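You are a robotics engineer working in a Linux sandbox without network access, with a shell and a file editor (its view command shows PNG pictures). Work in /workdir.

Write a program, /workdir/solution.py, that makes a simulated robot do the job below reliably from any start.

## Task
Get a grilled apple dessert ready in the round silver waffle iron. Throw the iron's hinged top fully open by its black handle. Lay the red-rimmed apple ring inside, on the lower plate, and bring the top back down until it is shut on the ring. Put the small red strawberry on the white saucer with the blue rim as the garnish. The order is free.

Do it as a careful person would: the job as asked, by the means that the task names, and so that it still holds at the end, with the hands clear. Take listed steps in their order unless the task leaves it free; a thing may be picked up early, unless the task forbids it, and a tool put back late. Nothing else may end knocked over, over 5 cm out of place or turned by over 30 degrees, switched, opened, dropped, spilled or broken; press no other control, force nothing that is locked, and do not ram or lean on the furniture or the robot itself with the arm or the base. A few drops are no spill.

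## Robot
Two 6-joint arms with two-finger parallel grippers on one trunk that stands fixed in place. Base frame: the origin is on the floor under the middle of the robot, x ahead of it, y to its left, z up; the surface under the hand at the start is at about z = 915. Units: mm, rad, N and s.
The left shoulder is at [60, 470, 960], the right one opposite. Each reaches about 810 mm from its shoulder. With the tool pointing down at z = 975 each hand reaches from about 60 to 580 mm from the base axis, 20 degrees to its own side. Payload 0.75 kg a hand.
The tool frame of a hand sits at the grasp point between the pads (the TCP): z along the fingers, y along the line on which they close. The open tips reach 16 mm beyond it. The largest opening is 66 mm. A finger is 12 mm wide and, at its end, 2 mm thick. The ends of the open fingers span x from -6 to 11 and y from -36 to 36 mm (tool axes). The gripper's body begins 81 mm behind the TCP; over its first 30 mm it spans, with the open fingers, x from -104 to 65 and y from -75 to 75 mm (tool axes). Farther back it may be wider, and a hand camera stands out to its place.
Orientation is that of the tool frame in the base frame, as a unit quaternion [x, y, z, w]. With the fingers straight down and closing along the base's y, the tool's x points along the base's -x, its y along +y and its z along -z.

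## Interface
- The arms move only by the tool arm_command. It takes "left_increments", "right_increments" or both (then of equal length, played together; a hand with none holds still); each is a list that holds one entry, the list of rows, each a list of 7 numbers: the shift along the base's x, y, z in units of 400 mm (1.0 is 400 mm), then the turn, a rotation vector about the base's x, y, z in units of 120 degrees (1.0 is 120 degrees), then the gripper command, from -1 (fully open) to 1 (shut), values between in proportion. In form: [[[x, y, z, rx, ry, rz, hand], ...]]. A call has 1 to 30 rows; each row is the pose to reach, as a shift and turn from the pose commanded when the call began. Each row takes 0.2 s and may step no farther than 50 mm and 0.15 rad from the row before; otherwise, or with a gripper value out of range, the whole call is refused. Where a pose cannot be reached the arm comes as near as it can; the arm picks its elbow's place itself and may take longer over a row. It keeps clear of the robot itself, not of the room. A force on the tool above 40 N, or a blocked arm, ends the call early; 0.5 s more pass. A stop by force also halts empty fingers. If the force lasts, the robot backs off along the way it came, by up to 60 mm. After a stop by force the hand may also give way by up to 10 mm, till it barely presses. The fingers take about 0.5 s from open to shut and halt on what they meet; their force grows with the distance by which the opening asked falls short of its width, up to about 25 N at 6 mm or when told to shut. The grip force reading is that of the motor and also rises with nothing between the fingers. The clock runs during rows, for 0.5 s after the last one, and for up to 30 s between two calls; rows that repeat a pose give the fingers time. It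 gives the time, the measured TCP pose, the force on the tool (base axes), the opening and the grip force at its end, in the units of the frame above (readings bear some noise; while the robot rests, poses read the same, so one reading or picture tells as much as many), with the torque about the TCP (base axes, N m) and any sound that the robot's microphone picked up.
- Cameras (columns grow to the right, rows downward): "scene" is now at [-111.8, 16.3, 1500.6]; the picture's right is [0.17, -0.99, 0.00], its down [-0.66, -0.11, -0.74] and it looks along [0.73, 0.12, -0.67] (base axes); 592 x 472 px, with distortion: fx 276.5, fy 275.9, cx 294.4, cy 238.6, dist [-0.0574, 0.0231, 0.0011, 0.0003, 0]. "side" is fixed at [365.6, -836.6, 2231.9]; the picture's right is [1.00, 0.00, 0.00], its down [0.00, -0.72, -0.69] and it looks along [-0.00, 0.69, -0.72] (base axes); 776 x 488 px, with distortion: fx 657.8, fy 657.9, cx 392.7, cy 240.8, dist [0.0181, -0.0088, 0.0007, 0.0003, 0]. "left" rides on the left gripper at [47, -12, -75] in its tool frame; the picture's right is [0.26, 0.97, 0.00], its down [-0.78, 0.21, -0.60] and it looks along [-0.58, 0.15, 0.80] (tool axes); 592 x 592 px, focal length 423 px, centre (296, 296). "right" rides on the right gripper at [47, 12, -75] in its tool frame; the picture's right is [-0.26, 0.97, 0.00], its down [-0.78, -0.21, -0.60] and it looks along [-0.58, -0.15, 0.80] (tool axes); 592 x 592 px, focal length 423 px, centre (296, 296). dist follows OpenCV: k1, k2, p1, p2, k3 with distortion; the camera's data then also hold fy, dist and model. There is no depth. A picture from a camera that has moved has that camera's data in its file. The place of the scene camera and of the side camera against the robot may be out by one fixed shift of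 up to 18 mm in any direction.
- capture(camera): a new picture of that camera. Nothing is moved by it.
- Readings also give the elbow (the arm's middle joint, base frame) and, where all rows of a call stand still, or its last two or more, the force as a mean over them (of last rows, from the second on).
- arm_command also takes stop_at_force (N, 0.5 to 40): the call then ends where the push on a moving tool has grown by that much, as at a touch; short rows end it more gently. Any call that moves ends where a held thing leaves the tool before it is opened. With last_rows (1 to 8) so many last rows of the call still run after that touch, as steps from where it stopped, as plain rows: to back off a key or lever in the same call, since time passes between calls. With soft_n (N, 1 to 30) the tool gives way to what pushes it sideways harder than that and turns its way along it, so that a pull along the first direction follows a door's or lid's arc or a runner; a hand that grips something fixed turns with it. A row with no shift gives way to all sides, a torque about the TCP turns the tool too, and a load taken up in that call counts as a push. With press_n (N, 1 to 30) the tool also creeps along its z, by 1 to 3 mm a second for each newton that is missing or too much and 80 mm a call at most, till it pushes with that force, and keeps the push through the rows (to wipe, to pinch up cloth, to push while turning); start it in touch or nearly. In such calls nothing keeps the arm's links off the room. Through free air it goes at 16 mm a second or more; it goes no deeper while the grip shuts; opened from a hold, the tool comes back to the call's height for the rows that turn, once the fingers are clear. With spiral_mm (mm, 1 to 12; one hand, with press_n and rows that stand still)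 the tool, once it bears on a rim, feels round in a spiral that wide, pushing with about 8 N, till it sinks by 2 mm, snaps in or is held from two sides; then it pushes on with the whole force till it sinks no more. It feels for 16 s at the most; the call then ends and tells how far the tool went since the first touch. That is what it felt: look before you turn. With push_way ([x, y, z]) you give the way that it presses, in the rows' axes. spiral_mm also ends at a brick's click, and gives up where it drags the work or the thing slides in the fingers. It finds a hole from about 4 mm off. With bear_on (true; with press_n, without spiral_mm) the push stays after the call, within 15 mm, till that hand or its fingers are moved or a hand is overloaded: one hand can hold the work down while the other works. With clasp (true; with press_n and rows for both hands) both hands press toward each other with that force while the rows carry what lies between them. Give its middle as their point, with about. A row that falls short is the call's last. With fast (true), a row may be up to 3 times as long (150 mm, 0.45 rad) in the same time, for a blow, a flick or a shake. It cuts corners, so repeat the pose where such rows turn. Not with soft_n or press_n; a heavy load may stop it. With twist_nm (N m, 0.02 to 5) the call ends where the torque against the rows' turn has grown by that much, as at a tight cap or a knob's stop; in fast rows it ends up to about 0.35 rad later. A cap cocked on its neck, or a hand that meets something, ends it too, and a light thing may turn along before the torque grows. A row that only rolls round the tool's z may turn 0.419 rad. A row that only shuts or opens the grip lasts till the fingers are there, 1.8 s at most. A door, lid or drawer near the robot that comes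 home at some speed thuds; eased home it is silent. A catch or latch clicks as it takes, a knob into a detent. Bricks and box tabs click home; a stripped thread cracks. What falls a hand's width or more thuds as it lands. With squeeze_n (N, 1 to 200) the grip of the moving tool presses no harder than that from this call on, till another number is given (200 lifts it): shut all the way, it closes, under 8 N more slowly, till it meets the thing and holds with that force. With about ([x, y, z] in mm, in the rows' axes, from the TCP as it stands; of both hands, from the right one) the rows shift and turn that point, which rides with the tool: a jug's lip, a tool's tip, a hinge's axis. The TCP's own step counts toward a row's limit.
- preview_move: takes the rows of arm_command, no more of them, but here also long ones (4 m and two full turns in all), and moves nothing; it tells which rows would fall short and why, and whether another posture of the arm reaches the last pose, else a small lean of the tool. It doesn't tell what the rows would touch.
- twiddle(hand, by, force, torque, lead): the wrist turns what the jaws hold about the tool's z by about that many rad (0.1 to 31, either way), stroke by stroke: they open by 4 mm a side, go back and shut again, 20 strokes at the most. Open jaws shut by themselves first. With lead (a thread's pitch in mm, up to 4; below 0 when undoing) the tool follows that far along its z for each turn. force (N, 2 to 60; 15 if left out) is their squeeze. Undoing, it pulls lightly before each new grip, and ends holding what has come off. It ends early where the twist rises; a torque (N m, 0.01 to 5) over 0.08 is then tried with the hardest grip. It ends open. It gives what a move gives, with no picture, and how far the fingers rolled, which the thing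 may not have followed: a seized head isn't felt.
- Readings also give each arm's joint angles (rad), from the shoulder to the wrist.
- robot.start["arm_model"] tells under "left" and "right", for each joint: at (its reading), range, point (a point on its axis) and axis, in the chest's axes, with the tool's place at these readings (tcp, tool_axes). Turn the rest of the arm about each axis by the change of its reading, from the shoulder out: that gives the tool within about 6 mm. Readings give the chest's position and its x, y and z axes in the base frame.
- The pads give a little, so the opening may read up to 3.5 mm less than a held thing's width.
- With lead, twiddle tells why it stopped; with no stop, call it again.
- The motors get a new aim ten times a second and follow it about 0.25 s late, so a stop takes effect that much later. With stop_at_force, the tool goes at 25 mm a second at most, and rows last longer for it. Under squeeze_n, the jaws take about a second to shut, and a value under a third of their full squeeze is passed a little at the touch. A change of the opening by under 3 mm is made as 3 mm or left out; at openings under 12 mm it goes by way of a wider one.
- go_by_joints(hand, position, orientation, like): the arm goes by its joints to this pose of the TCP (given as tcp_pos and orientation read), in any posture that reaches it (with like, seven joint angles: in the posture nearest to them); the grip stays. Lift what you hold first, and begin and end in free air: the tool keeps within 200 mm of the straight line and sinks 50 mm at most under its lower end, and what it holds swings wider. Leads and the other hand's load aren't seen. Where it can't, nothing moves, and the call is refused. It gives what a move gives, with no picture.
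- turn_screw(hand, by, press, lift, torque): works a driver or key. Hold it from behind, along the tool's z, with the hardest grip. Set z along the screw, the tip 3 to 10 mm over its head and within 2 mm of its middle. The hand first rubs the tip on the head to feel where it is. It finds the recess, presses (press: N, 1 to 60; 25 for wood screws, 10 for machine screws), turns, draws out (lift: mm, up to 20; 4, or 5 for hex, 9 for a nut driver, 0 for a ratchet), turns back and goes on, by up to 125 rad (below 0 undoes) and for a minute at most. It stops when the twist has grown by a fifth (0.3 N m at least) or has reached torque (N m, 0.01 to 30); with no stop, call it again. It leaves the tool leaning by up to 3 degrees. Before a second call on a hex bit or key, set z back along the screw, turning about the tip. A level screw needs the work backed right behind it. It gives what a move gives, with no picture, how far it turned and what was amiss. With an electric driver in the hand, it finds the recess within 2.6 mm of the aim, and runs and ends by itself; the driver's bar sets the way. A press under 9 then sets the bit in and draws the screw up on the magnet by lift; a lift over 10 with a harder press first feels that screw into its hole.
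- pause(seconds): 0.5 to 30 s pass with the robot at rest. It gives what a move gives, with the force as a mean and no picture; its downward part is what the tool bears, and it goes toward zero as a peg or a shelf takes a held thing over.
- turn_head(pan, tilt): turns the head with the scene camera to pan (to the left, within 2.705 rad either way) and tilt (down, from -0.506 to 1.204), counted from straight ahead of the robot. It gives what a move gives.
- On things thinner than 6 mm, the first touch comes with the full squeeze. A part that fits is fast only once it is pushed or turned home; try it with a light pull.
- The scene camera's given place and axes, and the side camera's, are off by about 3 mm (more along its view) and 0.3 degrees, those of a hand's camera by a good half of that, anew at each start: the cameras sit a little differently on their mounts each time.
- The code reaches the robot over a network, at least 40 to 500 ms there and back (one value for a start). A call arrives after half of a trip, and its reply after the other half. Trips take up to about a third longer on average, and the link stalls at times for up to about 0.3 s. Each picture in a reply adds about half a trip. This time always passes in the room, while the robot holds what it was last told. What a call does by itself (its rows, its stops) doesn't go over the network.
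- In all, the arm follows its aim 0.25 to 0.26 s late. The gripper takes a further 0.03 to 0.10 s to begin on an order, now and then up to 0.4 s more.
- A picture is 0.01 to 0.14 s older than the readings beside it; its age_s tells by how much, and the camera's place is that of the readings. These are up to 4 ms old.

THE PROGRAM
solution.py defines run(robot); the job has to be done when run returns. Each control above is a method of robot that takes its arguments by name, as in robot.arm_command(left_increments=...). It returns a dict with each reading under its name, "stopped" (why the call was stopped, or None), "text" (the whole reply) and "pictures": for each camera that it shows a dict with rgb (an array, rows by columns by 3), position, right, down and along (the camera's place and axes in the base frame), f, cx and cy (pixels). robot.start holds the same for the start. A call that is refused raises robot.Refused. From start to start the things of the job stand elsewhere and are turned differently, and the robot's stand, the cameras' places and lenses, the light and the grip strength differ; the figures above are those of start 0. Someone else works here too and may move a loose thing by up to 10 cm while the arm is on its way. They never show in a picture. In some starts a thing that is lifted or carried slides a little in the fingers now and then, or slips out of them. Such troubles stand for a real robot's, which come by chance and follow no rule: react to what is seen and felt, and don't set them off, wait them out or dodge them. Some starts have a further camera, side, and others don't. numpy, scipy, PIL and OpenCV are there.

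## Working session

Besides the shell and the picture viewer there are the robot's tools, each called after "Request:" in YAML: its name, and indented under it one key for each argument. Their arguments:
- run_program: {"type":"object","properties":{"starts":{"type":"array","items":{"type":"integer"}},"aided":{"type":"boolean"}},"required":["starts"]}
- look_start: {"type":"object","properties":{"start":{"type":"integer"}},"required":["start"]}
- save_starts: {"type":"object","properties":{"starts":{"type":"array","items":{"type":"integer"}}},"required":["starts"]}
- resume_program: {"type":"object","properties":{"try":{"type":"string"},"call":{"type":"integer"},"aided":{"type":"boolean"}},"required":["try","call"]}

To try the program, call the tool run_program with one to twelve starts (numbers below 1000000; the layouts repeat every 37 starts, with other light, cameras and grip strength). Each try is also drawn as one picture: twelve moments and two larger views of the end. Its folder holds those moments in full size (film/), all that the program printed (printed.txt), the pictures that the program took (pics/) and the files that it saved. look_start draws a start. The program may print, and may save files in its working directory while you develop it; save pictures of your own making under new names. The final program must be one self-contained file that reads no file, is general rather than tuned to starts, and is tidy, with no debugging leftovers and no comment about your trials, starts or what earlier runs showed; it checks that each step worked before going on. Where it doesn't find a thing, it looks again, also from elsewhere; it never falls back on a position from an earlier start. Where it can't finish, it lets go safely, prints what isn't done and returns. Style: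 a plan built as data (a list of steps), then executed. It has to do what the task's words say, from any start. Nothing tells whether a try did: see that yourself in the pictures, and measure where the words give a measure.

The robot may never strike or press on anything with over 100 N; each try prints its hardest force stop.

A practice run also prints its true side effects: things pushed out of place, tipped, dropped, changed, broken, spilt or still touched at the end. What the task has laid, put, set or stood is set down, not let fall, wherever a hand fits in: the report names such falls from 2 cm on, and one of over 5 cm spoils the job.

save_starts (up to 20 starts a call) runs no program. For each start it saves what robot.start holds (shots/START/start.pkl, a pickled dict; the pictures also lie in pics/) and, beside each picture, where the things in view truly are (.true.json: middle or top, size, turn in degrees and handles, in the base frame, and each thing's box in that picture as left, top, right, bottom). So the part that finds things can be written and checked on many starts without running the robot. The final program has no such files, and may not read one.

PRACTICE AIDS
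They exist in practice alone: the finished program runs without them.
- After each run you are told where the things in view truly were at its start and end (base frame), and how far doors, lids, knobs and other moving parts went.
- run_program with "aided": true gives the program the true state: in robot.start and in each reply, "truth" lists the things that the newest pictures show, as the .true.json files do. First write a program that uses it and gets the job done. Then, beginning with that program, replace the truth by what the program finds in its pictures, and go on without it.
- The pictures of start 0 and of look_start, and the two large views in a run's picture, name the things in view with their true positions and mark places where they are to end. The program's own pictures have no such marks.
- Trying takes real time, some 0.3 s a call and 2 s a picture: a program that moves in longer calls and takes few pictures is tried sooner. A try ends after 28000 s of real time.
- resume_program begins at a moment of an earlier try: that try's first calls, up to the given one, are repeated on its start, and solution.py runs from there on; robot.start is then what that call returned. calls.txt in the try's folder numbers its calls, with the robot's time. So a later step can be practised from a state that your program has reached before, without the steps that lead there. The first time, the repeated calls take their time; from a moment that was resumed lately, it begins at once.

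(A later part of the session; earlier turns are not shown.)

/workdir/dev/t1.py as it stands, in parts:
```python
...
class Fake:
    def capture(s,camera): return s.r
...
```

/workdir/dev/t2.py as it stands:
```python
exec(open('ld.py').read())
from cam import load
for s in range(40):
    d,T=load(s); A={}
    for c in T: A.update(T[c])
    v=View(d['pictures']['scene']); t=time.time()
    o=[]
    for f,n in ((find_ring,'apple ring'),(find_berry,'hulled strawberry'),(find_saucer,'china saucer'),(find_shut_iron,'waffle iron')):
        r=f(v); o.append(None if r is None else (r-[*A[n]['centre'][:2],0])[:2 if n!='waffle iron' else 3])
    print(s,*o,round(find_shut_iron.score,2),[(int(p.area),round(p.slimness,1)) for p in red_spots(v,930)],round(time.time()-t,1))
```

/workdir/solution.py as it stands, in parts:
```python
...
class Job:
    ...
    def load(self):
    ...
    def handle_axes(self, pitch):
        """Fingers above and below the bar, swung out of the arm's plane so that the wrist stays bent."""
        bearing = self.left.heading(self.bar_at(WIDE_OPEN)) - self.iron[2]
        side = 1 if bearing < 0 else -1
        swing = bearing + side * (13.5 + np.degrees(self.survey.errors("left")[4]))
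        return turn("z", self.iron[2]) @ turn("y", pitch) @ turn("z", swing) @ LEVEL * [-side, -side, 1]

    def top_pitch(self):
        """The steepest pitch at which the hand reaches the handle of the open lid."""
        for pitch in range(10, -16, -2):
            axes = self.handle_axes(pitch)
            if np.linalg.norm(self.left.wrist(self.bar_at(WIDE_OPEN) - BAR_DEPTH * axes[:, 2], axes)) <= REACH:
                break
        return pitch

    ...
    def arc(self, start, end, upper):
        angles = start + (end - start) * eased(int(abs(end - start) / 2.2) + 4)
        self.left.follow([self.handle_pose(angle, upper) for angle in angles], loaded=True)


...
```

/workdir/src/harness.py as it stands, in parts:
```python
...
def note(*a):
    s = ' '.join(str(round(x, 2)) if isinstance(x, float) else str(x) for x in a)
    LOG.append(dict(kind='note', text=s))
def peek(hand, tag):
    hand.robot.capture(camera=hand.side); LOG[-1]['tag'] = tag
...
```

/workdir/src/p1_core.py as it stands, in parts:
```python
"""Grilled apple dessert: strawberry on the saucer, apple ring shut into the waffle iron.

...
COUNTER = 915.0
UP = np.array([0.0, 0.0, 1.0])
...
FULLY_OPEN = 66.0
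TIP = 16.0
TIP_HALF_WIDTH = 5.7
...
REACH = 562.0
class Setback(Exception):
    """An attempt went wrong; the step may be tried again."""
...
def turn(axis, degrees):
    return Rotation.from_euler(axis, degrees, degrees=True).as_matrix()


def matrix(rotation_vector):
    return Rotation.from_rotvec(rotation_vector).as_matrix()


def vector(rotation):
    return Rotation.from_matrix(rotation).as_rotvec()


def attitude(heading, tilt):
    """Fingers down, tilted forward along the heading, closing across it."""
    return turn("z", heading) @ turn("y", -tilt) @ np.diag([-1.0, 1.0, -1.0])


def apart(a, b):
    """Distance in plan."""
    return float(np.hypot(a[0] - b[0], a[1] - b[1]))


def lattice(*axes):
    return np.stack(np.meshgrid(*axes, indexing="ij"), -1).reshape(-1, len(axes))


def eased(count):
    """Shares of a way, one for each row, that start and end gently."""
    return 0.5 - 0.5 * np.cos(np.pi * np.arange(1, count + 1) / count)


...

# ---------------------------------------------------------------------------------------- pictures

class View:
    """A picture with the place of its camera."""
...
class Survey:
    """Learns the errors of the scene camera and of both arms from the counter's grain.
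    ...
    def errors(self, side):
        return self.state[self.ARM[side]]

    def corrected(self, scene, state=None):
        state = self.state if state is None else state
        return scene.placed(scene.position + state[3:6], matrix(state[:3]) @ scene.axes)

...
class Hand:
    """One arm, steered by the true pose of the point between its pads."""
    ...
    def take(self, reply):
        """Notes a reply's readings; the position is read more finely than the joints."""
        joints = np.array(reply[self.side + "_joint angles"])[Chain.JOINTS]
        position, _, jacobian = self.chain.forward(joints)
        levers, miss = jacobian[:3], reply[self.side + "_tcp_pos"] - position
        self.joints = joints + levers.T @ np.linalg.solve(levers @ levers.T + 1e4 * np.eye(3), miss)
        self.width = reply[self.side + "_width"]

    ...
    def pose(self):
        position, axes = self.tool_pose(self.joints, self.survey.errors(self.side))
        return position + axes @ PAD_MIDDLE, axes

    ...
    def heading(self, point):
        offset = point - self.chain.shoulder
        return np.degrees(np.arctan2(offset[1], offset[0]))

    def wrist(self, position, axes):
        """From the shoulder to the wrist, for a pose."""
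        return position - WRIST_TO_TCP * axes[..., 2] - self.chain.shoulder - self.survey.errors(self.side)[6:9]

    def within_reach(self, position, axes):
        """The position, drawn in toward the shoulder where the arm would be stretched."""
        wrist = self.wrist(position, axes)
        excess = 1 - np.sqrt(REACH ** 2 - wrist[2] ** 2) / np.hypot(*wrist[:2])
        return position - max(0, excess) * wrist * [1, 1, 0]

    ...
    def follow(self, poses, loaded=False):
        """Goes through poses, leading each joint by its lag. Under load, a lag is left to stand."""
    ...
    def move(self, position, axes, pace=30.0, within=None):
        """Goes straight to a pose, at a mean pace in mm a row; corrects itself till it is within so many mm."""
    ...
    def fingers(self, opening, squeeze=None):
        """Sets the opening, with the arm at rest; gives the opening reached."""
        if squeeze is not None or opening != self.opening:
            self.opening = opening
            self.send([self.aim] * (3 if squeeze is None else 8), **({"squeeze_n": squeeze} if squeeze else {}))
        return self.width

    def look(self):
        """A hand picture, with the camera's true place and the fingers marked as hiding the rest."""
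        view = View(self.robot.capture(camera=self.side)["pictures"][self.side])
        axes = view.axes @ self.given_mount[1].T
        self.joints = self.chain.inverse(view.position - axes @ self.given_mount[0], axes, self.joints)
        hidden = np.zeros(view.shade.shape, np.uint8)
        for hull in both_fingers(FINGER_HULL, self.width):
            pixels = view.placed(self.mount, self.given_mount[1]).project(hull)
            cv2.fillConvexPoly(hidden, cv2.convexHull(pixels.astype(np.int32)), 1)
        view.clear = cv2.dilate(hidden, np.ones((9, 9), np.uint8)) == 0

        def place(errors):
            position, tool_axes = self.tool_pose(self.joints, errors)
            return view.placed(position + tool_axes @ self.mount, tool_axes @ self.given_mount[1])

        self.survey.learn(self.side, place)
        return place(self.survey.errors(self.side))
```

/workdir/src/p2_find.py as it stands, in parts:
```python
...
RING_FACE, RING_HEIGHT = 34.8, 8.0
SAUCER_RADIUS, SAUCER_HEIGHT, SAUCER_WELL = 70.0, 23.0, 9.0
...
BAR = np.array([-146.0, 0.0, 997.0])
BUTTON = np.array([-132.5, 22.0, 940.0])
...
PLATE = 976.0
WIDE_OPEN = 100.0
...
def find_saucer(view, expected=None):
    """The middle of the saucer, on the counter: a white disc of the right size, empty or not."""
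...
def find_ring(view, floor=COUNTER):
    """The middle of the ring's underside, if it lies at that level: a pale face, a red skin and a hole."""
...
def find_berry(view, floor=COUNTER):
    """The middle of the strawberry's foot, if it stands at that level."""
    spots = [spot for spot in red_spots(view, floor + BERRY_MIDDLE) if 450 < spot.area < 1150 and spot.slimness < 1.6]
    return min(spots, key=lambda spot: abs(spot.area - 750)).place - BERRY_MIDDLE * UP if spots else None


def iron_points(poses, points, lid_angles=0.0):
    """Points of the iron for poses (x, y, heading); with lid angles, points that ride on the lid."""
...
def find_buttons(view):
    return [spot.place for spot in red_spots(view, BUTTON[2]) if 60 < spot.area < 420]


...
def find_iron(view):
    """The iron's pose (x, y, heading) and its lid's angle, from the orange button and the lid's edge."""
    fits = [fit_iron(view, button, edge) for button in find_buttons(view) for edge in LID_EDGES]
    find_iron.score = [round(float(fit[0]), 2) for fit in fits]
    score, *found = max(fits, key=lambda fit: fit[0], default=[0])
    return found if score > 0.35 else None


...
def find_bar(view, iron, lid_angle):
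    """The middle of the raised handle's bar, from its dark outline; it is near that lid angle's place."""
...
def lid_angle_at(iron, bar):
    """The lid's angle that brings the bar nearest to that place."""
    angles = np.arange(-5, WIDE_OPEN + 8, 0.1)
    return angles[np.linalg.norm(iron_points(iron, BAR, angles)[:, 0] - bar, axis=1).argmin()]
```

```bash
cd /workdir/src; cat > p3_job.py <<'E'


# ------------------------------------------------------------------------------------------ skills

# short: how far before the thing's middle the fingertips go; widths: the openings that mean it is held.
Food = namedtuple("Food", "name find short opening widths most_tilt")
BERRY = Food("strawberry", find_berry, -2.5, 48.0, (20, 37), 50)
RING = Food("apple ring", find_ring, 19.5, FULLY_OPEN, (50, 65.2), 16)
Load = namedtuple("Load", "hand food origin tilt")

GENTLE, FIRM = 4.5, 15.0
LEAST_TILT = 12
HOVER = 60.0
ROOM = {"iron": 190.0, "saucer": 135.0, "ring": 90.0}

# The ring is wider than the jaws, so they take it by a chord of its rim.
TRIAL_SHORT, TRIAL_OPENING, TRIAL_HELD = 22.3, 54.0, 57.8
RING_CHORD, CHORD_SLOPE = 61.8, 0.65

# The handle is held from above up to HALF_WAY, and from the front beyond it.
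LEVEL = np.array([[0, 0, 1.0], [-1, 0, 0], [0, -1, 0]])
HALF_WAY, NEARLY_OPEN = 52.0, 94.0
BAR_DEPTH = 5.0
AROUND_BAR, LOOSE_ON_BAR, BAR_WIDTHS = 36.0, 23.0, (10, 22)


def tip_pose(spot, heading, tilt, short, gap=1.7):
    """The pose that has the fingertips so far short of a spot and so far above it."""
    axes = attitude(heading, tilt)
    tips = spot - short * turn("z", heading)[:, 0] + (gap + TIP_HALF_WIDTH * np.sin(np.radians(tilt))) * UP
    return tips - TIP * axes[:, 2], axes


def tilt_for(hand, spot, short):
    """The least tilt with which the hand reaches a spot and can hover over it."""
    for tilt in range(LEAST_TILT, 90, 2):
        position, axes = tip_pose(spot, hand.heading(spot), tilt, short)
        if max(np.linalg.norm(hand.wrist(position - back * axes[:, 2], axes)) for back in (0, HOVER)) <= REACH:
            break
    return tilt


class Job:
    """The robot's skills, and what it has last seen of the things."""

    def __init__(self, robot):
        self.robot = robot
        self.survey = Survey()
        self.hands = [Hand(robot, side, self.survey) for side in ("left", "right")]
        self.left = self.hands[0]
        self.places = {}
        self.lid_angle = 0.0
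        self.bar_error = np.zeros(3)
        self.load = None
        self.on_handle = None

    # Getting about and searching

    def travel(self, hand, position, axes, height=COUNTER + 170):
        """Goes to a pose; if it is far, by a way that is no lower than that height."""
        start, start_axes = hand.pose
        if apart(start, position) > 110:
            if start[2] < height - 15:
                hand.move(hand.within_reach(np.r_[start[:2], height], start_axes), start_axes)
            if position[2] < height - 15:
                hand.move(hand.within_reach(np.r_[position[:2], height], axes), axes)
        hand.move(hand.within_reach(position, axes), axes)

    def park(self, hand):
        place = hand.chain.shoulder + [160, 70 * np.sign(hand.chain.shoulder[1]), 220]
        if np.linalg.norm(hand.pose[0] - place) > 40:
            self.travel(hand, place, attitude(0, 0))

    def scene(self):
        return View(self.robot.capture(camera="scene")["pictures"]["scene"])

    def overview(self):
        for hand in self.hands:
            self.park(hand)
        return self.survey.corrected(self.scene())

    def views(self):
        """Ever more views of the counter: from the head, then from the hands as they pass over it."""
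        yield self.overview()
        for hand in self.hands:
            hand.fingers(FULLY_OPEN)
            for y in np.sign(hand.chain.shoulder[1]) * np.array([600, 400, 200, 0]):
                self.travel(hand, np.array([320, y, COUNTER + 270]), attitude(0, 0))
                yield hand.look()
            self.park(hand)
        yield self.overview()

    def search(self, **finders):
        """Notes the places of the named things."""
        for view in self.views():
            found = {name: find(view) for name, find in finders.items()}
            self.places.update({name: place for name, place in found.items() if place is not None})
            note("search", found)
            finders = {name: find for name, find in finders.items() if found[name] is None}
            if not finders:
                return
        raise Setback(f"the {' and the '.join(finders)} can't be found")

    def free_spot(self, start, suits, others):
        """The nearest spot on the counter that suits, with room from the other things there and on the way."""
        spots = lattice(np.arange(min(start[0], 370), 560, 10), np.arange(-300, 700, 10), [COUNTER])
        for name in set(others) & set(self.places):
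            ways = np.linspace(start, spots, 12)[..., :2] - self.places[name][:2]
            gaps = np.linalg.norm(ways, axis=-1)
            spots = spots[(gaps[-1] > ROOM[name] + 10) & (gaps.min(0) >= np.minimum(gaps[0], ROOM[name]) - 1)]
        for spot in sorted(spots, key=lambda spot: apart(spot, start)):
            if suits(spot):
                return spot
        raise Setback("there is no free spot within reach")

    # Taking and putting down

    def close_in(self, hand, food, foot, tilt, distances=(150, HOVER)):
        """Comes to hover over a thing, looking at it on the way; gives its exact place."""
        hand.fingers(FULLY_OPEN)
        for back in distances:
            position, axes = tip_pose(foot, hand.heading(foot), tilt, food.short)
            self.travel(hand, position - back * axes[:, 2], axes)
            seen = food.find(hand.look(), foot[2])
            note("close in", seen)
            if seen is None or apart(seen, foot) > 25:
                raise Setback(f"the {food.name} is no longer where it was")
            foot = seen
        return foot

    def check_load(self):
        hand, food = self.load[:2]
        if not food.widths[0] < hand.width < food.widths[1]:
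            raise Setback(f"the {food.name} isn't in the fingers")

    def lift(self, load, height):
        self.load = load
        self.check_load()
        position, axes = load.hand.pose
        load.hand.move(position - 15 * axes[:, 2], axes, pace=6)
        self.check_load()
        load.hand.move(load.hand.within_reach(position + height * UP, axes), axes, pace=15)
        self.check_load()

    def carry(self, foot, height, tilt):
        """Takes the load to that height over a spot."""
        hand, food = self.load[:2]
        position, axes = tip_pose(foot, hand.heading(foot), tilt, food.short)
        hand.move(hand.within_reach(position + height * UP, axes), axes, pace=20)
        self.check_load()

    def let_go(self, hand, opening):
        """Opens the fingers; an order so near their opening that it is left out is made larger by a squeeze."""
        if hand.fingers(opening) < opening - 0.9:
            hand.fingers(0, 2 * GENTLE)
            hand.fingers(opening)

    def set_down(self, foot, tilt):
        hand, food = self.load[:2]
        position, axes = tip_pose(foot, hand.heading(foot), tilt, food.short)
        hand.move(position + 14 * UP, axes, pace=12, within=3)
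        peek(hand, "over")
        hand.move(position, axes, pace=3)
        peek(hand, "down")
        self.let_go(hand, food.opening)
        self.load = None
        hand.move(position - HOVER * axes[:, 2], axes, pace=8)

    # The strawberry

    def is_garnished(self):
        def find_anywhere(view):
            on_saucer = find_berry(view, COUNTER + SAUCER_WELL)
            saucer = self.places.get("saucer")
            within = on_saucer is not None and saucer is not None and apart(on_saucer, saucer) < SAUCER_RADIUS
            return on_saucer if within else find_berry(view)

        self.search(saucer=find_saucer)
        self.search(strawberry=find_anywhere)
        return apart(self.places["strawberry"], self.places["saucer"]) < 45

    def grasp_berry(self, hand, foot, tilt):
        foot = self.close_in(hand, BERRY, foot, tilt)
        position, axes = tip_pose(foot, hand.heading(foot), tilt, BERRY.short)
        hand.fingers(BERRY.opening)
        hand.move(position - 30 * axes[:, 2], axes, pace=12, within=2)
        hand.move(position, axes, pace=4, within=2)
        hand.fingers(0, GENTLE)
        peek(hand, "berry held")
        self.lift(Load(hand, BERRY, foot, tilt), 60)

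    def follow_saucer(self, hand, tilt):
        """Carries the strawberry over the saucer, wherever that now is; gives the tilt that this takes."""
        for _ in range(4):
            saucer = self.places["saucer"]
            needed = max(tilt, tilt_for(hand, saucer, BERRY.short))
            if needed > min(tilt + 10, BERRY.most_tilt):
                break
            self.carry(saucer, 60, needed)
            seen = find_saucer(hand.look(), saucer)
            if seen is None:
                seen = find_saucer(self.survey.corrected(self.scene()))
            note("saucer", seen)
            if seen is None:
                break
            self.places["saucer"] = seen
            if apart(seen, saucer) < 15:
                return needed
        raise Setback("the saucer is no longer where it was")

    def garnish(self):
        """Takes the strawberry to the saucer or, if no hand reaches both, to where the other hand gets it."""
        berry, saucer = self.places["strawberry"], self.places["saucer"]

        def tilt_to(hand, *spots):
            return max(tilt_for(hand, spot, BERRY.short) for spot in spots)

        hand = min(self.hands, key=lambda hand: tilt_to(hand, berry, saucer))
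        tilt = tilt_to(hand, berry, saucer)
        note("garnish", hand.side, tilt)
        if tilt <= 42:
            self.grasp_berry(hand, berry, tilt)
            tilt = self.follow_saucer(hand, tilt)
            self.set_down(self.places["saucer"] + SAUCER_WELL * UP, tilt)
            return
        hand, other = (min(self.hands, key=lambda hand: tilt_to(hand, spot)) for spot in (berry, saucer))
        tilt = min(max(tilt_to(hand, berry), 30), BERRY.most_tilt)
        if hand is other:
            self.grasp_berry(hand, berry, min(tilt_to(hand, berry, saucer), BERRY.most_tilt))
            tilt = self.follow_saucer(hand, self.load.tilt)
            self.set_down(self.places["saucer"] + SAUCER_WELL * UP, tilt)
            return
        self.search(ring=find_ring)
        spot = self.free_spot(berry, lambda spot: max(tilt_to(hand, spot), tilt_to(other, spot)) <= 30, ROOM)
        self.grasp_berry(hand, berry, tilt)
        self.carry(spot, 60, tilt)
        hand.look()
        self.set_down(spot, tilt)

    # The ring

    def plate(self):
        return np.r_[self.places["iron"][:2], PLATE]

    def is_loaded(self):
        ring = find_ring(self.view_iron(), PLATE)
        note("loaded", ring)
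        self.places.pop("ring", None)
        if ring is not None and apart(ring, self.plate()) < 110:
            self.places["ring"] = ring
        return "ring" in self.places and apart(ring, self.plate()) < 35

    def slide_ring(self, ring, goal):
        """Draws the ring toward the goal, with the fingertips on its face."""
        direction = (goal - ring) / apart(goal, ring)
        touch = ring + 15 * direction + RING_HEIGHT * UP
        stroke = min(apart(goal, ring) + 5, 130) * direction
        tilts = {hand: max(tilt_for(hand, touch + share * stroke, 0) for share in (0, 1)) for hand in self.hands}
        hand = min(tilts, key=tilts.get)
        tilt = int(np.clip(tilts[hand], 20, 50))
        touch += self.close_in(hand, RING, ring, tilt) - ring
        hand.fingers(0, GENTLE)
        position, axes = tip_pose(touch, hand.heading(touch), tilt, 0, gap=-5)
        hand.move(position + 16 * UP, axes, pace=12, within=2.5)
        hand.follow([(position + 16 * (1 - share) * UP, axes) for share in eased(6)], loaded=True)
        peek(hand, "pressed")
        hand.follow([(position + share * stroke, axes) for share in eased(16)], loaded=True)
        peek(hand, "slid")
        hand.move(hand.within_reach(position + stroke + 40 * UP, axes), axes, pace=10)

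    def bring_ring_near(self):
        """Slides the ring till it lies free and near enough for the left hand's grip; gives its place."""
        def near_enough(spot, spare=4):
            return tilt_for(self.left, spot, RING.short) <= RING.most_tilt - spare

        for _ in range(5):
            self.search(ring=find_ring)
            ring = self.places["ring"]
            others = {"iron", "saucer"} & set(self.places)
            if near_enough(ring, 0) and all(apart(ring, self.places[name]) > ROOM[name] - 15 for name in others):
                return ring
            self.slide_ring(ring, self.free_spot(ring, near_enough, others))
        raise Setback("the apple ring can't be brought within reach")

    def grasp_ring(self, ring, tilt):
        """Tries a shallow grip from several sides till the rim holds in it, then takes a deeper one there."""
        hand = self.left
        ring = self.close_in(hand, RING, ring, tilt)
        bearing = hand.heading(ring)
        for swing in (-9, 9, 0, 18, -4, 14):
            position, axes = tip_pose(ring, bearing + swing, tilt, TRIAL_SHORT)
            ahead = turn("z", bearing + swing)[:, 0]
            hand.move(position - 5 * ahead + 12 * UP, axes, pace=12)
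            hand.move(position - 5 * ahead, axes, pace=3)
            hand.move(position, axes, pace=2, within=1.3)
            peek(hand, f"trial {bearing + swing:.0f}")
            first = hand.fingers(TRIAL_OPENING, GENTLE)
            width = hand.wait(1.5)
            note("trial", first, width)
            hand.fingers(FULLY_OPEN)
            if width > TRIAL_HELD and first - width < 0.35:
                deeper = hand.pose[0] + (RING_CHORD - width) / CHORD_SLOPE * ahead
                hand.move(np.r_[deeper[:2], position[2]], axes, pace=2, within=1.3)
                hand.fingers(0, GENTLE)
                peek(hand, "ring held")
                return self.lift(Load(hand, RING, ring, tilt), PLATE - COUNTER + 30)
            hand.move(position - 8 * ahead + 30 * UP, axes, pace=8)
            ring = RING.find(hand.look())
            if ring is None:
                break
        raise Setback("the fingers get no hold on the apple ring")

    def load_iron(self):
        if self.lid_angle < 85:
            self.open_lid()
        elif "ring" in self.places:
            self.slide_ring(self.places["ring"], self.plate())
        else:
            ring = self.bring_ring_near()
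            tilt = max(tilt_for(self.left, spot, RING.short) for spot in (ring, self.plate()))
            self.grasp_ring(ring, tilt)
            self.carry(iron_points(self.places["iron"], [-40, 0, PLATE])[0, 0], 30, tilt)
            self.check_button(self.left.look(), strict=False)
            self.set_down(self.plate(), tilt)

    # The lid

    def view_iron(self):
        """Finds the iron's pose and its lid's angle in a hand picture from in front of it; gives that."""
        def find_pose(view):
            found = find_iron(view)
            return found and found[0]

        for _ in range(3):
            if "iron" not in self.places:
                self.search(iron=find_pose)
            iron = self.places.pop("iron")
            self.travel(self.left, iron_points(iron, [-245, -40, 1185])[0, 0], attitude(iron[2], 10))
            self.left.fingers(FULLY_OPEN)
            view = self.left.look()
            found = find_iron(view)
            note("iron", found, find_iron.score)
            if found:
                self.places["iron"], self.lid_angle = found
                if apart(found[0], iron) < 30:
                    return view
        raise Setback("the iron can't be made out from close by")

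    def check_button(self, view, strict=True):
        """Makes sure by its button that the iron still stands where it was seen."""
        expected = iron_points(self.places["iron"], BUTTON)[0, 0]
        gaps = [apart(button, expected) for button in find_buttons(view)]
        note("button", gaps)
        if min(gaps, default=np.inf if strict else 0) > 8:
            raise Setback("the iron is no longer where it was")

    def is_open(self):
        self.view_iron()
        return self.lid_angle > WIDE_OPEN - 2.5

    def is_shut(self):
        self.view_iron()
        return self.lid_angle == 0

    def bar_at(self, lid_angle):
        share = np.interp(lid_angle, [HALF_WAY, NEARLY_OPEN], [0, 1])
        return iron_points(self.places["iron"], BAR, lid_angle)[0, 0] + share * self.bar_error

    def handle_axes(self, pitch):
        """Fingers above and below the bar, swung out of the arm's plane so that the wrist stays bent."""
        iron = self.places["iron"]
        bearing = self.left.heading(iron_points(iron, BAR, WIDE_OPEN)[0, 0]) - iron[2]
        side = 1 if bearing < 0 else -1
        swing = bearing + side * (13.5 + np.degrees(self.survey.errors("left")[4]))
        return turn("z", iron[2]) @ turn("y", pitch) @ turn("z", swing) @ LEVEL * [-side, -side, 1]

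    def top_pitch(self):
        """The steepest pitch at which the hand reaches the handle of the open lid."""
        for pitch in range(10, -16, -2):
            axes = self.handle_axes(pitch)
            if np.linalg.norm(self.left.wrist(self.bar_at(WIDE_OPEN) - BAR_DEPTH * axes[:, 2], axes)) <= REACH:
                break
        return pitch

    def handle_pose(self, lid_angle, from_front, back=0.0):
        axes = self.handle_axes(self.top_pitch() if from_front else np.interp(lid_angle, [0, HALF_WAY], [38, 48]))
        return self.bar_at(lid_angle) - (BAR_DEPTH + back) * axes[:, 2], axes

    def view_bar(self):
        """Measures the raised handle from just in front of it."""
        self.left.move(*self.handle_pose(self.lid_angle, True, 38), pace=12)
        bar = find_bar(self.left.look(), self.places["iron"], self.lid_angle)
        note("bar", bar, find_bar.score)
        if bar is None:
            raise Setback("the handle isn't where it should be")
        self.lid_angle = lid_angle_at(self.places["iron"], bar)
        self.bar_error = bar - iron_points(self.places["iron"], BAR, self.lid_angle)[0, 0]
        note("angle", self.lid_angle, self.bar_error)

    def grip_bar(self, from_front):
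        self.left.fingers(0, FIRM)
        self.on_handle = "front" if from_front else "above"
        peek(self.left, "gripped")
        self.check_bar()

    def check_bar(self):
        if not BAR_WIDTHS[0] < self.left.width < BAR_WIDTHS[1]:
            self.on_handle = None
            raise Setback("the handle isn't in the fingers")

    def take_handle(self):
        from_front = self.lid_angle > 0
        if from_front:
            self.left.fingers(AROUND_BAR)
            self.travel(self.left, *self.handle_pose(self.lid_angle, True, 140))
            self.view_bar()
        else:
            self.travel(self.left, *self.handle_pose(0, False, 70))
            self.check_button(self.left.look())
            self.left.fingers(AROUND_BAR)
            self.left.move(*self.handle_pose(0, False, 25), pace=12, within=3)
        self.left.move(*self.handle_pose(self.lid_angle, from_front), pace=6, within=3.5)
        self.grip_bar(from_front)

    def swing_lid(self, end):
        """Takes the held handle along its arc."""
        angles = self.lid_angle + (end - self.lid_angle) * eased(int(abs(end - self.lid_angle) / 2.2) + 5)
        self.left.follow([self.handle_pose(angle, self.on_handle == "front") for angle in angles], loaded=True)
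        self.lid_angle = end
        peek(self.left, f"swung {end}")
        self.check_bar()

    def change_grip(self, from_front):
        """Turns the hand about the bar, which rests between the loosened fingers meanwhile."""
        self.left.fingers(LOOSE_ON_BAR)
        start, (end, end_axes) = self.handle_pose(HALF_WAY, not from_front), self.handle_pose(HALF_WAY, from_front)
        spin = vector(end_axes @ start[1].T)
        self.left.follow([(start[0] + (end - start[0] + 4 * UP) * share, matrix(spin * share) @ start[1])
                          for share in eased(12)], loaded=True)
        peek(self.left, "turned")
        self.grip_bar(from_front)

    def leave_handle(self, back):
        from_front, self.on_handle = self.on_handle == "front", None
        self.left.fingers(AROUND_BAR)
        peek(self.left, "released")
        self.left.move(*self.handle_pose(self.lid_angle, from_front, back), pace=8)

    def open_lid(self):
        self.take_handle()
        if self.on_handle == "above":
            self.swing_lid(HALF_WAY)
            self.change_grip(True)
        if self.lid_angle < NEARLY_OPEN - 6:
            self.swing_lid(NEARLY_OPEN)
            self.leave_handle(30)
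            self.view_bar()
            self.left.move(*self.handle_pose(self.lid_angle, True), pace=6, within=3.5)
            self.grip_bar(True)
        self.swing_lid(WIDE_OPEN + 1.5)
        self.leave_handle(140)

    def lower_lid(self):
        if self.on_handle == "front":
            self.swing_lid(HALF_WAY)
            self.change_grip(False)
        self.swing_lid(0.5)
        self.leave_handle(70)

    def shut_lid(self):
        self.take_handle()
        self.lower_lid()

    # Beginning, mishaps and end

    def has_bearings(self):
        return len(self.survey.matched_at) == len(self.hands)

    def get_bearings(self):
        """Takes the scene picture that the hand pictures are matched with, and one of these for each hand."""
        for hand in self.hands:
            self.park(hand)
        self.survey.reference = self.scene()
        for hand in self.hands:
            for place in ([], [330, 330, 1150], [330, 150, 1120]):
                if place and hand.side not in self.survey.matched_at:
                    self.travel(hand, np.array(place) * [1, np.sign(hand.chain.shoulder[1]), 1], attitude(0, 0))
                if hand.side not in self.survey.matched_at:
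                    hand.look()

    def put_back(self):
        """Returns what a hand still holds to where it came from; a lid that would fall is lowered."""
        if self.load:
            self.check_load()
            hand, _, origin, tilt = self.load
            self.carry(origin, max(20, hand.pose[0][2] - TIP - origin[2]), tilt)
            self.set_down(origin, tilt)
        if self.on_handle:
            position, axes = self.left.pose
            self.lid_angle = lid_angle_at(self.places["iron"], position + BAR_DEPTH * axes[:, 2])
            self.check_bar()
            if self.lid_angle < 85:
                self.lower_lid()

    def withdraw(self, hand):
        hand.fingers(max(hand.opening, min(FULLY_OPEN, hand.width + 20)))
        position, axes = hand.pose
        if apart(position, hand.chain.shoulder) > 220:
            hand.move(hand.within_reach(position - 70 * axes[:, 2], axes), axes, pace=10)

    def recover(self):
        """After a mishap, frees the hands and gets them clear."""
        for action, *arguments in [(self.put_back,)] + [(self.withdraw, hand) for hand in self.hands]:
            try:
                action(*arguments)
            except (Setback, self.robot.Refused) as trouble:
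                print(f"While getting clear: {trouble}")
        self.load = self.on_handle = None

    def hands_are_clear(self):
        return all(apart(hand.pose[0], hand.chain.shoulder) < 220 for hand in self.hands)

    def clear_hands(self):
        for hand in self.hands:
            self.park(hand)


# -------------------------------------------------------------------------------------------- plan

Step = namedtuple("Step", "aim do done needs")
PLAN = [
    Step("find the bearings", Job.get_bearings, Job.has_bearings, None),
    Step("put the strawberry on the saucer", Job.garnish, Job.is_garnished, "find the bearings"),
    Step("throw the iron open", Job.open_lid, Job.is_open, "find the bearings"),
    Step("lay the ring on the plate", Job.load_iron, Job.is_loaded, "throw the iron open"),
    Step("shut the iron on the ring", Job.shut_lid, Job.is_shut, "lay the ring on the plate"),
    Step("see that the strawberry is still on the saucer", Job.garnish, Job.is_garnished,
         "put the strawberry on the saucer"),
    Step("take the hands away", Job.clear_hands, Job.hands_are_clear, None),
]
ATTEMPTS = 6


def carry_out(job, step):
    """Works at a step till its check passes; tells whether it did."""
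    for attempts_left in range(ATTEMPTS, -1, -1):
        try:
            if step.done(job):
                return True
            if attempts_left:
                step.do(job)
        except (Setback, job.robot.Refused) as trouble:
            print(f"To {step.aim}: {trouble}")
            note("TROUBLE", trouble)
            job.recover()
    return False


def run(robot):
    job, undone = Job(robot), []
    for step in PLAN:
        if step.needs in undone or not carry_out(job, step):
            undone.append(step.aim)
    print("Not done: " + "; ".join(undone) if undone else "The dessert is ready.")
E
python3 - <<'E'
s=open('/workdir/src/p1_core.py').read()
s=s.replace('''    def look(self):''','''    def wait(self, seconds):
        """Rests; gives the opening after that."""
        self.take(self.robot.pause(seconds=seconds))
        return self.width

    def look(self):''')
open('/workdir/src/p1_core.py','w').write(s)
E
cat p1_core.py p2_find.py p3_job.py harness.py > ../solution.py; cd ..; python3 -c "import solution"; cd dev; sed -i 's/find_shut_iron,/(lambda v:(find_iron(v) or [None])[0]),/; s/round(find_shut_iron.score,2),.*,round(time/find_iron.score,round(time/' t2.py; python3 t2.py | cut -c1-150
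```

```text
0 [16.2 11. ] [14.9  8.8] [15.8  8.1] [18.5 13.2  0.9] [0.67, 0.29, 0.15, 0.28] 0.8
1 [9.2 0.4] [10.6 -2.8] [11.1 -9.2] [16.2  4.9 -0.2] [0.66, 0.23] 0.5
2 [7.  9.5] [3.  7.7] [5.8 6. ] [ 9.5 14.9 -0.2] [0.04, 0.11, 0.67, 0.23] 0.6
3 [-4.4  1.5] [-8.9 -1.1] [-5.7 -1.1] [-5.4  4.7 -1.7] [0.52, 0.24, 0.15, 0.23] 0.7
4 [7.5 5.9] [4.8 4.4] [4.5 4.9] [ 9.   6.1 -0.6] [0.66, 0.22] 0.4
5 [12.1 -2.2] [11.1 -4.5] [10.8 -6. ] [14.3 -0.5 -0.2] [0.7, 0.25, 0.2, 0.22] 0.7
6 [21.7  0.1] [21.8 -3.1] [19.  -2.7] [25.3  2.1 -1. ] [0.7, 0.25] 0.4
7 [20.5 -3.1] [16.  -3.1] [19.1 -8.8] [20.8  0.5  0. ] [0.7, 0.22] 0.5
8 [18.   1.3] [11.7 -4.6] [16.  -3.8] [23.8  5.6 -0.7] [0.58, 0.19, 0.17, 0.22] 0.6
9 [ 6.3 -4.6] [ 4.7 -6.8] [ 1.2 -6.6] [ 9.5 -4.1 -0.8] [0.66, 0.25] 0.5
10 [2.8 7.8] [-0.4  5.8] [2.9 3.3] [ 2.1 12.6 -0.2] [0.15, 0.23, 0.68, 0.22] 0.6
11 [14.7 -2.5] [13.8 -4.7] [15.1 -5.4] [16.4 -1.6 -0.8] [0.65, 0.23, 0.15, 0.22] 0.9
12 [10.8 -1.4] [ 6.2 -3.9] [ 8.4 -5.2] [11.   2.8  0.2] [0.68, 0.25] 0.4
13 [-1.5  8.4] [0.1 8.4] [0.6 3.7] [ 4.8 17.4 -0.6] [0.63, 0.24, 0.18, 0.27] 0.9
14 [5.3 6.3] [8.4 5.5] [5.3 1.8] [11.1 13.3  0.2] [0.66, 0.23, 0.16, 0.2, 0.2, 0.22] 1.1
15 [10.1 11.8] [11.2 10.3] [13.8  6.3] [16.7 19.  -0.1] [0.64, 0.25, 0.17, 0.24, 0.14, 0.24] 1.2
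16 [1.8 3.6] [ 0.8 -0.7] [ 3.3 -7.6] [10.1  7.  -0.4] [0.62, 0.21, 0.16, 0.2] 0.7
17 [10.5 -7.5] [12.1 -9.9] [ 12.3 -14.6] [13.4 -4.  -0.6] [0.67, 0.2, 0.13, 0.21, 0.21, 0.18] 1.2
18 [4.1 0. ] [ 1.3 -3.2] [ 0.8 -3.8] [10.8  2.4 -0.3] [0.62, 0.21] 0.5
19 [-2.2  7.6] [-3.1  7.1] [-4.4  7.4] [ 2.6  9.9 -0.7] [0.11, 0.23, 0.67, 0.24] 0.8
20 [ 2.6 -5. ] [ 3.8 -6.8] [ 4.6 -8. ] [ 4.1 -2.9 -0.8] [0.7, 0.23, 0.18, 0.27] 0.8
21 [-0.3 -8.4] [ -1.4 -10.1] [ -1.2 -11.1] [-0.5 -8.4 -1.3] [0.65, 0.2] 0.5
22 [19.9  6.1] [15.5  2. ] [15.2  0.8] [27.1  9.6 -0. ] [0.64, 0.25] 0.4
23 [10.1 -8. ] [  8.8 -10. ] [  7.4 -11.5] [12.2 -8.6 -1.3] [0.7, 0.22] 0.5
24 [5.9 4.7] [1.9 2.9] [ 2.8 -1.7] [10.9 11.2  0.2] [0.61, 0.2] 0.5
25 [-0.7  7. ] [-2.5  6.4] [-2.   4.8] [-0.1  8.1 -1.2] [0.69, 0.21] 0.5
26 [0.3 9. ] [1.4 8.4] [0.6 7.5] [-0.3  8.5 -0.6] [0.66, 0.21, 0.22, 0.25] 0.8
27 [-0.9  7.7] [-0.9  5.3] [-0.6  3.5] [ 6.4 13.7 -0.2] [0.66, 0.22, 0.12, 0.22] 0.7
28 [1.8 1.4] [ 4.  -1.3] [ 3.4 -4.4] [3.2 4.9 0.2] [0.65, 0.19, 0.16, 0.2] 0.7
29 [17.9  1.8] [17.3 -4. ] [13.8 -5.9] [23.6  1.7 -1.4] [0.69, 0.21, 0.17, 0.19] 0.7
30 [2.3 7.1] [2.5 5.7] [1.7 7.1] [ 1.1  8.1 -0.8] [0.7, 0.26] 0.5
31 [ 2.2 14.7] [ 0.2 12.5] [ 1.2 13.4] [ 3.2 16.4  0.1] [0.67, 0.24] 0.5
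32 [9.5 9.1] [11.6  4.6] [7.6 2.7] [12.5  9.8 -0.8] [0.69, 0.21, 0.13, 0.18] 0.8
33 [-0.4  7.2] [0.6 5.4] [0.1 4.4] [ 0.9 10.2 -1.4] [0.7, 0.25, 0.16, 0.24, 0.15, 0.23] 1.1
34 [24.   9.2] [20.7  7.1] [17.6  1.2] [28.6 16.4  0.2] [0.59, 0.21, 0.16, 0.23] 0.9
35 [14.5  2.6] [11.   0.7] [13.4 -0.6] [18.   6.3  0. ] [0.63, 0.2] 0.5
36 [4.1 8.8] [6.9 5.6] [6.3 3.5] [ 7.5 13.  -0.3] [0.66, 0.22, 0.22, 0.23] 0.8
37 [ 1.9 13.4] [-1.   9.5] [-0.6  7.6] [ 6.3 18.1  0.1] [0.61, 0.22] 0.5
38 [6.  1.6] [ 5.5 -2.1] [ 3.8 -7. ] [13.2  4.6 -0.2] [0.65, 0.24, 0.17, 0.22] 0.8
39 [ 8.8 11.6] [5.4 9.3] [8.4 8.9] [ 8.6 15.5  0. ] [0.7, 0.25, 0.19, 0.27] 0.9
```

Request:
run_program:
  starts: [0,4,15,19]
  aided: true

```text
start 0: the program ran to its end; ended at 240 s after 137 calls; force stops 0; side effects: none; picture: runs/012_start0/film.png
truly, at the start (base frame, mm): waffle iron lid middle [543.0, 510.0, 1001.0], turned to -0.0 degrees (shut 0.0, open 100.0); apple ring middle [453.0, 296.0, 919.0], turned -15.0 degrees; hulled strawberry middle [341.0, 114.0, 930.0], turned -30.0 degrees; china saucer middle [342.0, -52.0, 927.0], turned 136.0 degrees; waffle iron power button middle [421.0, 532.0, 940.0], slid to -0.0 (shut 0.0, open 3.0); waffle iron middle [553.0, 510.0, 957.0], turned -90.0 degrees; frother start button middle [606.0, -460.0, 946.0], slid to -0.0 (shut 0.0, open 3.0); frother jug middle [680.0, -485.0, 1005.0], turned -90.0 degrees; candle drawer middle [490.0, 425.0, 777.0], slid to 0.0 (shut 0.0, open 384.0); milk frother middle [666.0, -460.0, 929.0], turned -90.0 degrees; corn cup middle [587.0, -241.0, 953.0], turned -140.0 degrees; spice drawer middle [490.0, -325.0, 777.0], slid to 0.0 (shut 0.0, open 384.0)
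truly, at the end (base frame, mm): waffle iron lid middle [543.0, 510.0, 1001.0], turned to -0.0 degrees (shut 0.0, open 100.0); apple ring middle [553.0, 510.0, 970.0], turned 22.0 degrees; hulled strawberry middle [342.0, -53.0, 939.0], turned -39.0 degrees; china saucer middle [342.0, -52.0, 927.0], turned 136.0 degrees; waffle iron power button middle [421.0, 532.0, 940.0], slid to -0.0 (shut 0.0, open 3.0); waffle iron middle [553.0, 510.0, 957.0], turned -90.0 degrees
truly, parts that move: waffle iron lid turns from 0 (shut) to 100 (open) degrees: -0 at the start, -0 to 100 on the way, -0 at the end; waffle iron power button slides from 0 (shut) to 3 (open) mm: -0 at the start, -0 to -0 on the way, -0 at the end; frother start button slides from 0 (shut) to 3 (open) mm: -0 at the start, -0 to -0 on the way, -0 at the end; candle drawer slides from 0 (shut) to 384 (open) mm: 0 at the start, 0 to 0 on the way, 0 at the end; spice drawer slides from 0 (shut) to 384 (open) mm: 0 at the start, 0 to 0 on the way, 0 at the end; popper power button slides from 0 (shut) to 3 (open) mm: -0 at the start, -0 to -0 on the way, -0 at the end; popper hood turns from 0 (shut) to 110 (open) degrees: -0 at the start, -0 to -0 on the way, -0 at the end
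The dessert is ready.

start 4: the program ran to its end; ended at 539 s after 258 calls; force stops 0; side effects: none; picture: runs/012_start4/film.png
truly, at the start (base frame, mm): waffle iron lid middle [593.0, 360.0, 1001.0], turned to -0.0 degrees (shut 0.0, open 100.0); apple ring middle [391.0, 211.0, 919.0], turned -81.0 degrees; hulled strawberry middle [421.0, -53.0, 930.0], turned -133.0 degrees; china saucer middle [477.0, -266.0, 927.0], turned -8.0 degrees; waffle iron power button middle [471.0, 382.0, 940.0], slid to -0.0 (shut 0.0, open 3.0); waffle iron middle [603.0, 360.0, 957.0], turned -90.0 degrees; corn cup middle [637.0, -391.0, 953.0], turned -140.0 degrees; frother start button middle [656.0, -610.0, 946.0], slid to -0.0 (shut 0.0, open 3.0); spice drawer middle [540.0, -475.0, 777.0], slid to 0.0 (shut 0.0, open 384.0)
truly, at the end (base frame, mm): waffle iron lid middle [600.0, 367.0, 1001.0], turned to -0.0 degrees (shut 0.0, open 100.0); apple ring middle [606.0, 363.0, 970.0], turned -64.0 degrees; hulled strawberry middle [477.0, -258.0, 939.0], turned -155.0 degrees; china saucer middle [475.0, -261.0, 927.0], turned -8.0 degrees; waffle iron power button middle [482.0, 405.0, 940.0], slid to -0.0 (shut 0.0, open 3.0)
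truly, parts that move: waffle iron lid turns from 0 (shut) to 100 (open) degrees: -0 at the start, -0 to 100 on the way, -0 at the end; waffle iron power button slides from 0 (shut) to 3 (open) mm: -0 at the start, -0 to -0 on the way, -0 at the end; frother start button slides from 0 (shut) to 3 (open) mm: -0 at the start, -0 to -0 on the way, -0 at the end; spice drawer slides from 0 (shut) to 384 (open) mm: 0 at the start, 0 to 0 on the way, 0 at the end; popper power button slides from 0 (shut) to 3 (open) mm: -0 at the start, -0 to -0 on the way, -0 at the end; popper hood turns from 0 (shut) to 110 (open) degrees: -0 at the start, -0 to -0 on the way, -0 at the end; candle drawer slides from 0 (shut) to 384 (open) mm: 0 at the start, 0 to 0 on the way, 0 at the end
The dessert is ready.

start 15: the program ran to its end; ended at 146 s after 68 calls; force stops 0; side effects: none; picture: runs/012_start15/film.png
truly, at the start (base frame, mm): waffle iron lid middle [543.0, 210.0, 1001.0], turned to -0.0 degrees (shut 0.0, open 100.0); apple ring middle [308.0, -96.0, 919.0], turned -61.0 degrees; hulled strawberry middle [392.0, -152.0, 930.0], turned -3.0 degrees; china saucer middle [461.0, -359.0, 927.0], turned -39.0 degrees; waffle iron power button middle [421.0, 232.0, 940.0], slid to -0.0 (shut 0.0, open 3.0); corn cup middle [587.0, -541.0, 953.0], turned -140.0 degrees; waffle iron middle [553.0, 210.0, 957.0], turned -90.0 degrees; popper power button middle [654.0, -308.0, 984.0], slid to -0.0 (shut 0.0, open 3.0); stand mixer beater middle [570.0, 800.0, 1046.0], turned to 0.0 degrees (shut 0.0, open 180.0); mixer bowl middle [570.0, 782.0, 1031.0], turned -90.0 degrees
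truly, at the end (base frame, mm): waffle iron lid middle [543.0, 210.0, 1001.0], turned to -0.0 degrees (shut 0.0, open 100.0); apple ring middle [308.0, -96.0, 919.0], turned -61.0 degrees; hulled strawberry middle [464.0, -357.0, 939.0], turned -29.0 degrees; china saucer middle [461.0, -358.0, 927.0], turned -39.0 degrees; waffle iron power button middle [421.0, 232.0, 940.0], slid to -0.0 (shut 0.0, open 3.0)
truly, parts that move: waffle iron lid turns from 0 (shut) to 100 (open) degrees: -0 at the start, -0 to -0 on the way, -0 at the end; waffle iron power button slides from 0 (shut) to 3 (open) mm: -0 at the start, -0 to -0 on the way, -0 at the end; popper power button slides from 0 (shut) to 3 (open) mm: -0 at the start, -0 to -0 on the way, -0 at the end; stand mixer beater turns from 0 (shut) to 180 (open) degrees: 0 at the start, 0 to 0 on the way, 0 at the end; popper hood turns from 0 (shut) to 110 (open) degrees: -0 at the start, -0 to -0 on the way, -0 at the end; candle drawer slides from 0 (shut) to 384 (open) mm: 0 at the start, 0 to 0 on the way, 0 at the end; spice drawer slides from 0 (shut) to 384 (open) mm: 0 at the start, 0 to 0 on the way, 0 at the end; frother start button slides from 0 (shut) to 3 (open) mm: -0 at the start, -0 to -0 on the way, -0 at the end
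To throw the iron open: the iron is no longer where it was
To throw the iron open: the iron is no longer where it was
To throw the iron open: the iron is no longer where it was
To throw the iron open: the iron is no longer where it was
To throw the iron open: the iron is no longer where it was
To throw the iron open: the iron is no longer where it was
Not done: throw the iron open; lay the ring on the plate; shut the iron on the ring

start 19: the program ran to its end; ended at 381 s after 237 calls; force stops 0; side effects: apple ring on the floor; picture: runs/012_start19/film.png
truly, at the start (base frame, mm): waffle iron lid middle [543.0, 260.0, 1001.0], turned to -0.0 degrees (shut 0.0, open 100.0); apple ring middle [453.0, -134.0, 919.0], turned 92.0 degrees; hulled strawberry middle [387.0, -48.0, 930.0], turned -152.0 degrees; china saucer middle [363.0, -311.0, 927.0], turned 55.0 degrees; waffle iron power button middle [421.0, 282.0, 940.0], slid to -0.0 (shut 0.0, open 3.0); corn cup middle [587.0, -491.0, 953.0], turned -140.0 degrees; waffle iron middle [553.0, 260.0, 957.0], turned -90.0 degrees; spice drawer middle [490.0, -575.0, 777.0], slid to 0.0 (shut 0.0, open 384.0); frother start button middle [606.0, -710.0, 946.0], slid to -0.0 (shut 0.0, open 3.0); popper power button middle [654.0, -258.0, 984.0], slid to -0.0 (shut 0.0, open 3.0)
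truly, at the end (base frame, mm): waffle iron lid middle [690.0, 260.0, 1108.0], turned to 99.6 degrees (shut 0.0, open 100.0); apple ring middle [-318.0, 563.0, 4.0], turned 108.0 degrees; waffle iron top [550.0, 260.0, 966.0], turned -90.0 degrees; hulled strawberry middle [366.0, -309.0, 939.0], turned -177.0 degrees; china saucer middle [363.0, -311.0, 927.0], turned 55.0 degrees; waffle iron power button middle [421.0, 282.0, 940.0], slid to -0.0 (shut 0.0, open 3.0); corn cup middle [587.0, -491.0, 953.0], turned -140.0 degrees
truly, parts that move: waffle iron lid turns from 0 (shut) to 100 (open) degrees: -0 at the start, -0 to 99.6 on the way, 99.6 at the end; waffle iron power button slides from 0 (shut) to 3 (open) mm: -0 at the start, -0 to -0 on the way, -0 at the end; spice drawer slides from 0 (shut) to 384 (open) mm: 0 at the start, 0 to 0 on the way, 0 at the end; frother start button slides from 0 (shut) to 3 (open) mm: -0 at the start, -0 to -0 on the way, -0 at the end; popper power button slides from 0 (shut) to 3 (open) mm: -0 at the start, -0 to -0 on the way, -0 at the end; candle drawer slides from 0 (shut) to 384 (open) mm: 0 at the start, 0 to 0 on the way, 0 at the end; popper hood turns from 0 (shut) to 110 (open) degrees: -0 at the start, -0 to -0 on the way, -0 at the end; stand mixer beater turns from 0 (shut) to 180 (open) degrees: 0 at the start, 0 to 0 on the way, 0 at the end
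To throw the iron open: the iron is no longer where it was
To lay the ring on the plate: the left arm was stopped: stopped in row 8 (left hand): the held thing left the tool; the commanded pose is now the measured one
While getting clear: the apple ring isn't in the fingers
To lay the ring on the plate: the ring can't be found
To lay the ring on the plate: the ring can't be found
To lay the ring on the plate: the ring can't be found
To lay the ring on the plate: the ring can't be found
To lay the ring on the plate: the ring can't be found
Not done: lay the ring on the plate; shut the iron on the ring
```

```bash
ls -la --time-style=full-iso /workdir/runs/012*/log.pkl | cut -c25-
```

```text
  6288029 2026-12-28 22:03:44.245122529 +0000 /workdir/runs/012_start0/log.pkl
  4698237 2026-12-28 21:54:50.997103039 +0000 /workdir/runs/012_start15/log.pkl
 16215203 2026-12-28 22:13:46.081144525 +0000 /workdir/runs/012_start19/log.pkl
 15226863 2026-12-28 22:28:15.225176292 +0000 /workdir/runs/012_start4/log.pkl
```

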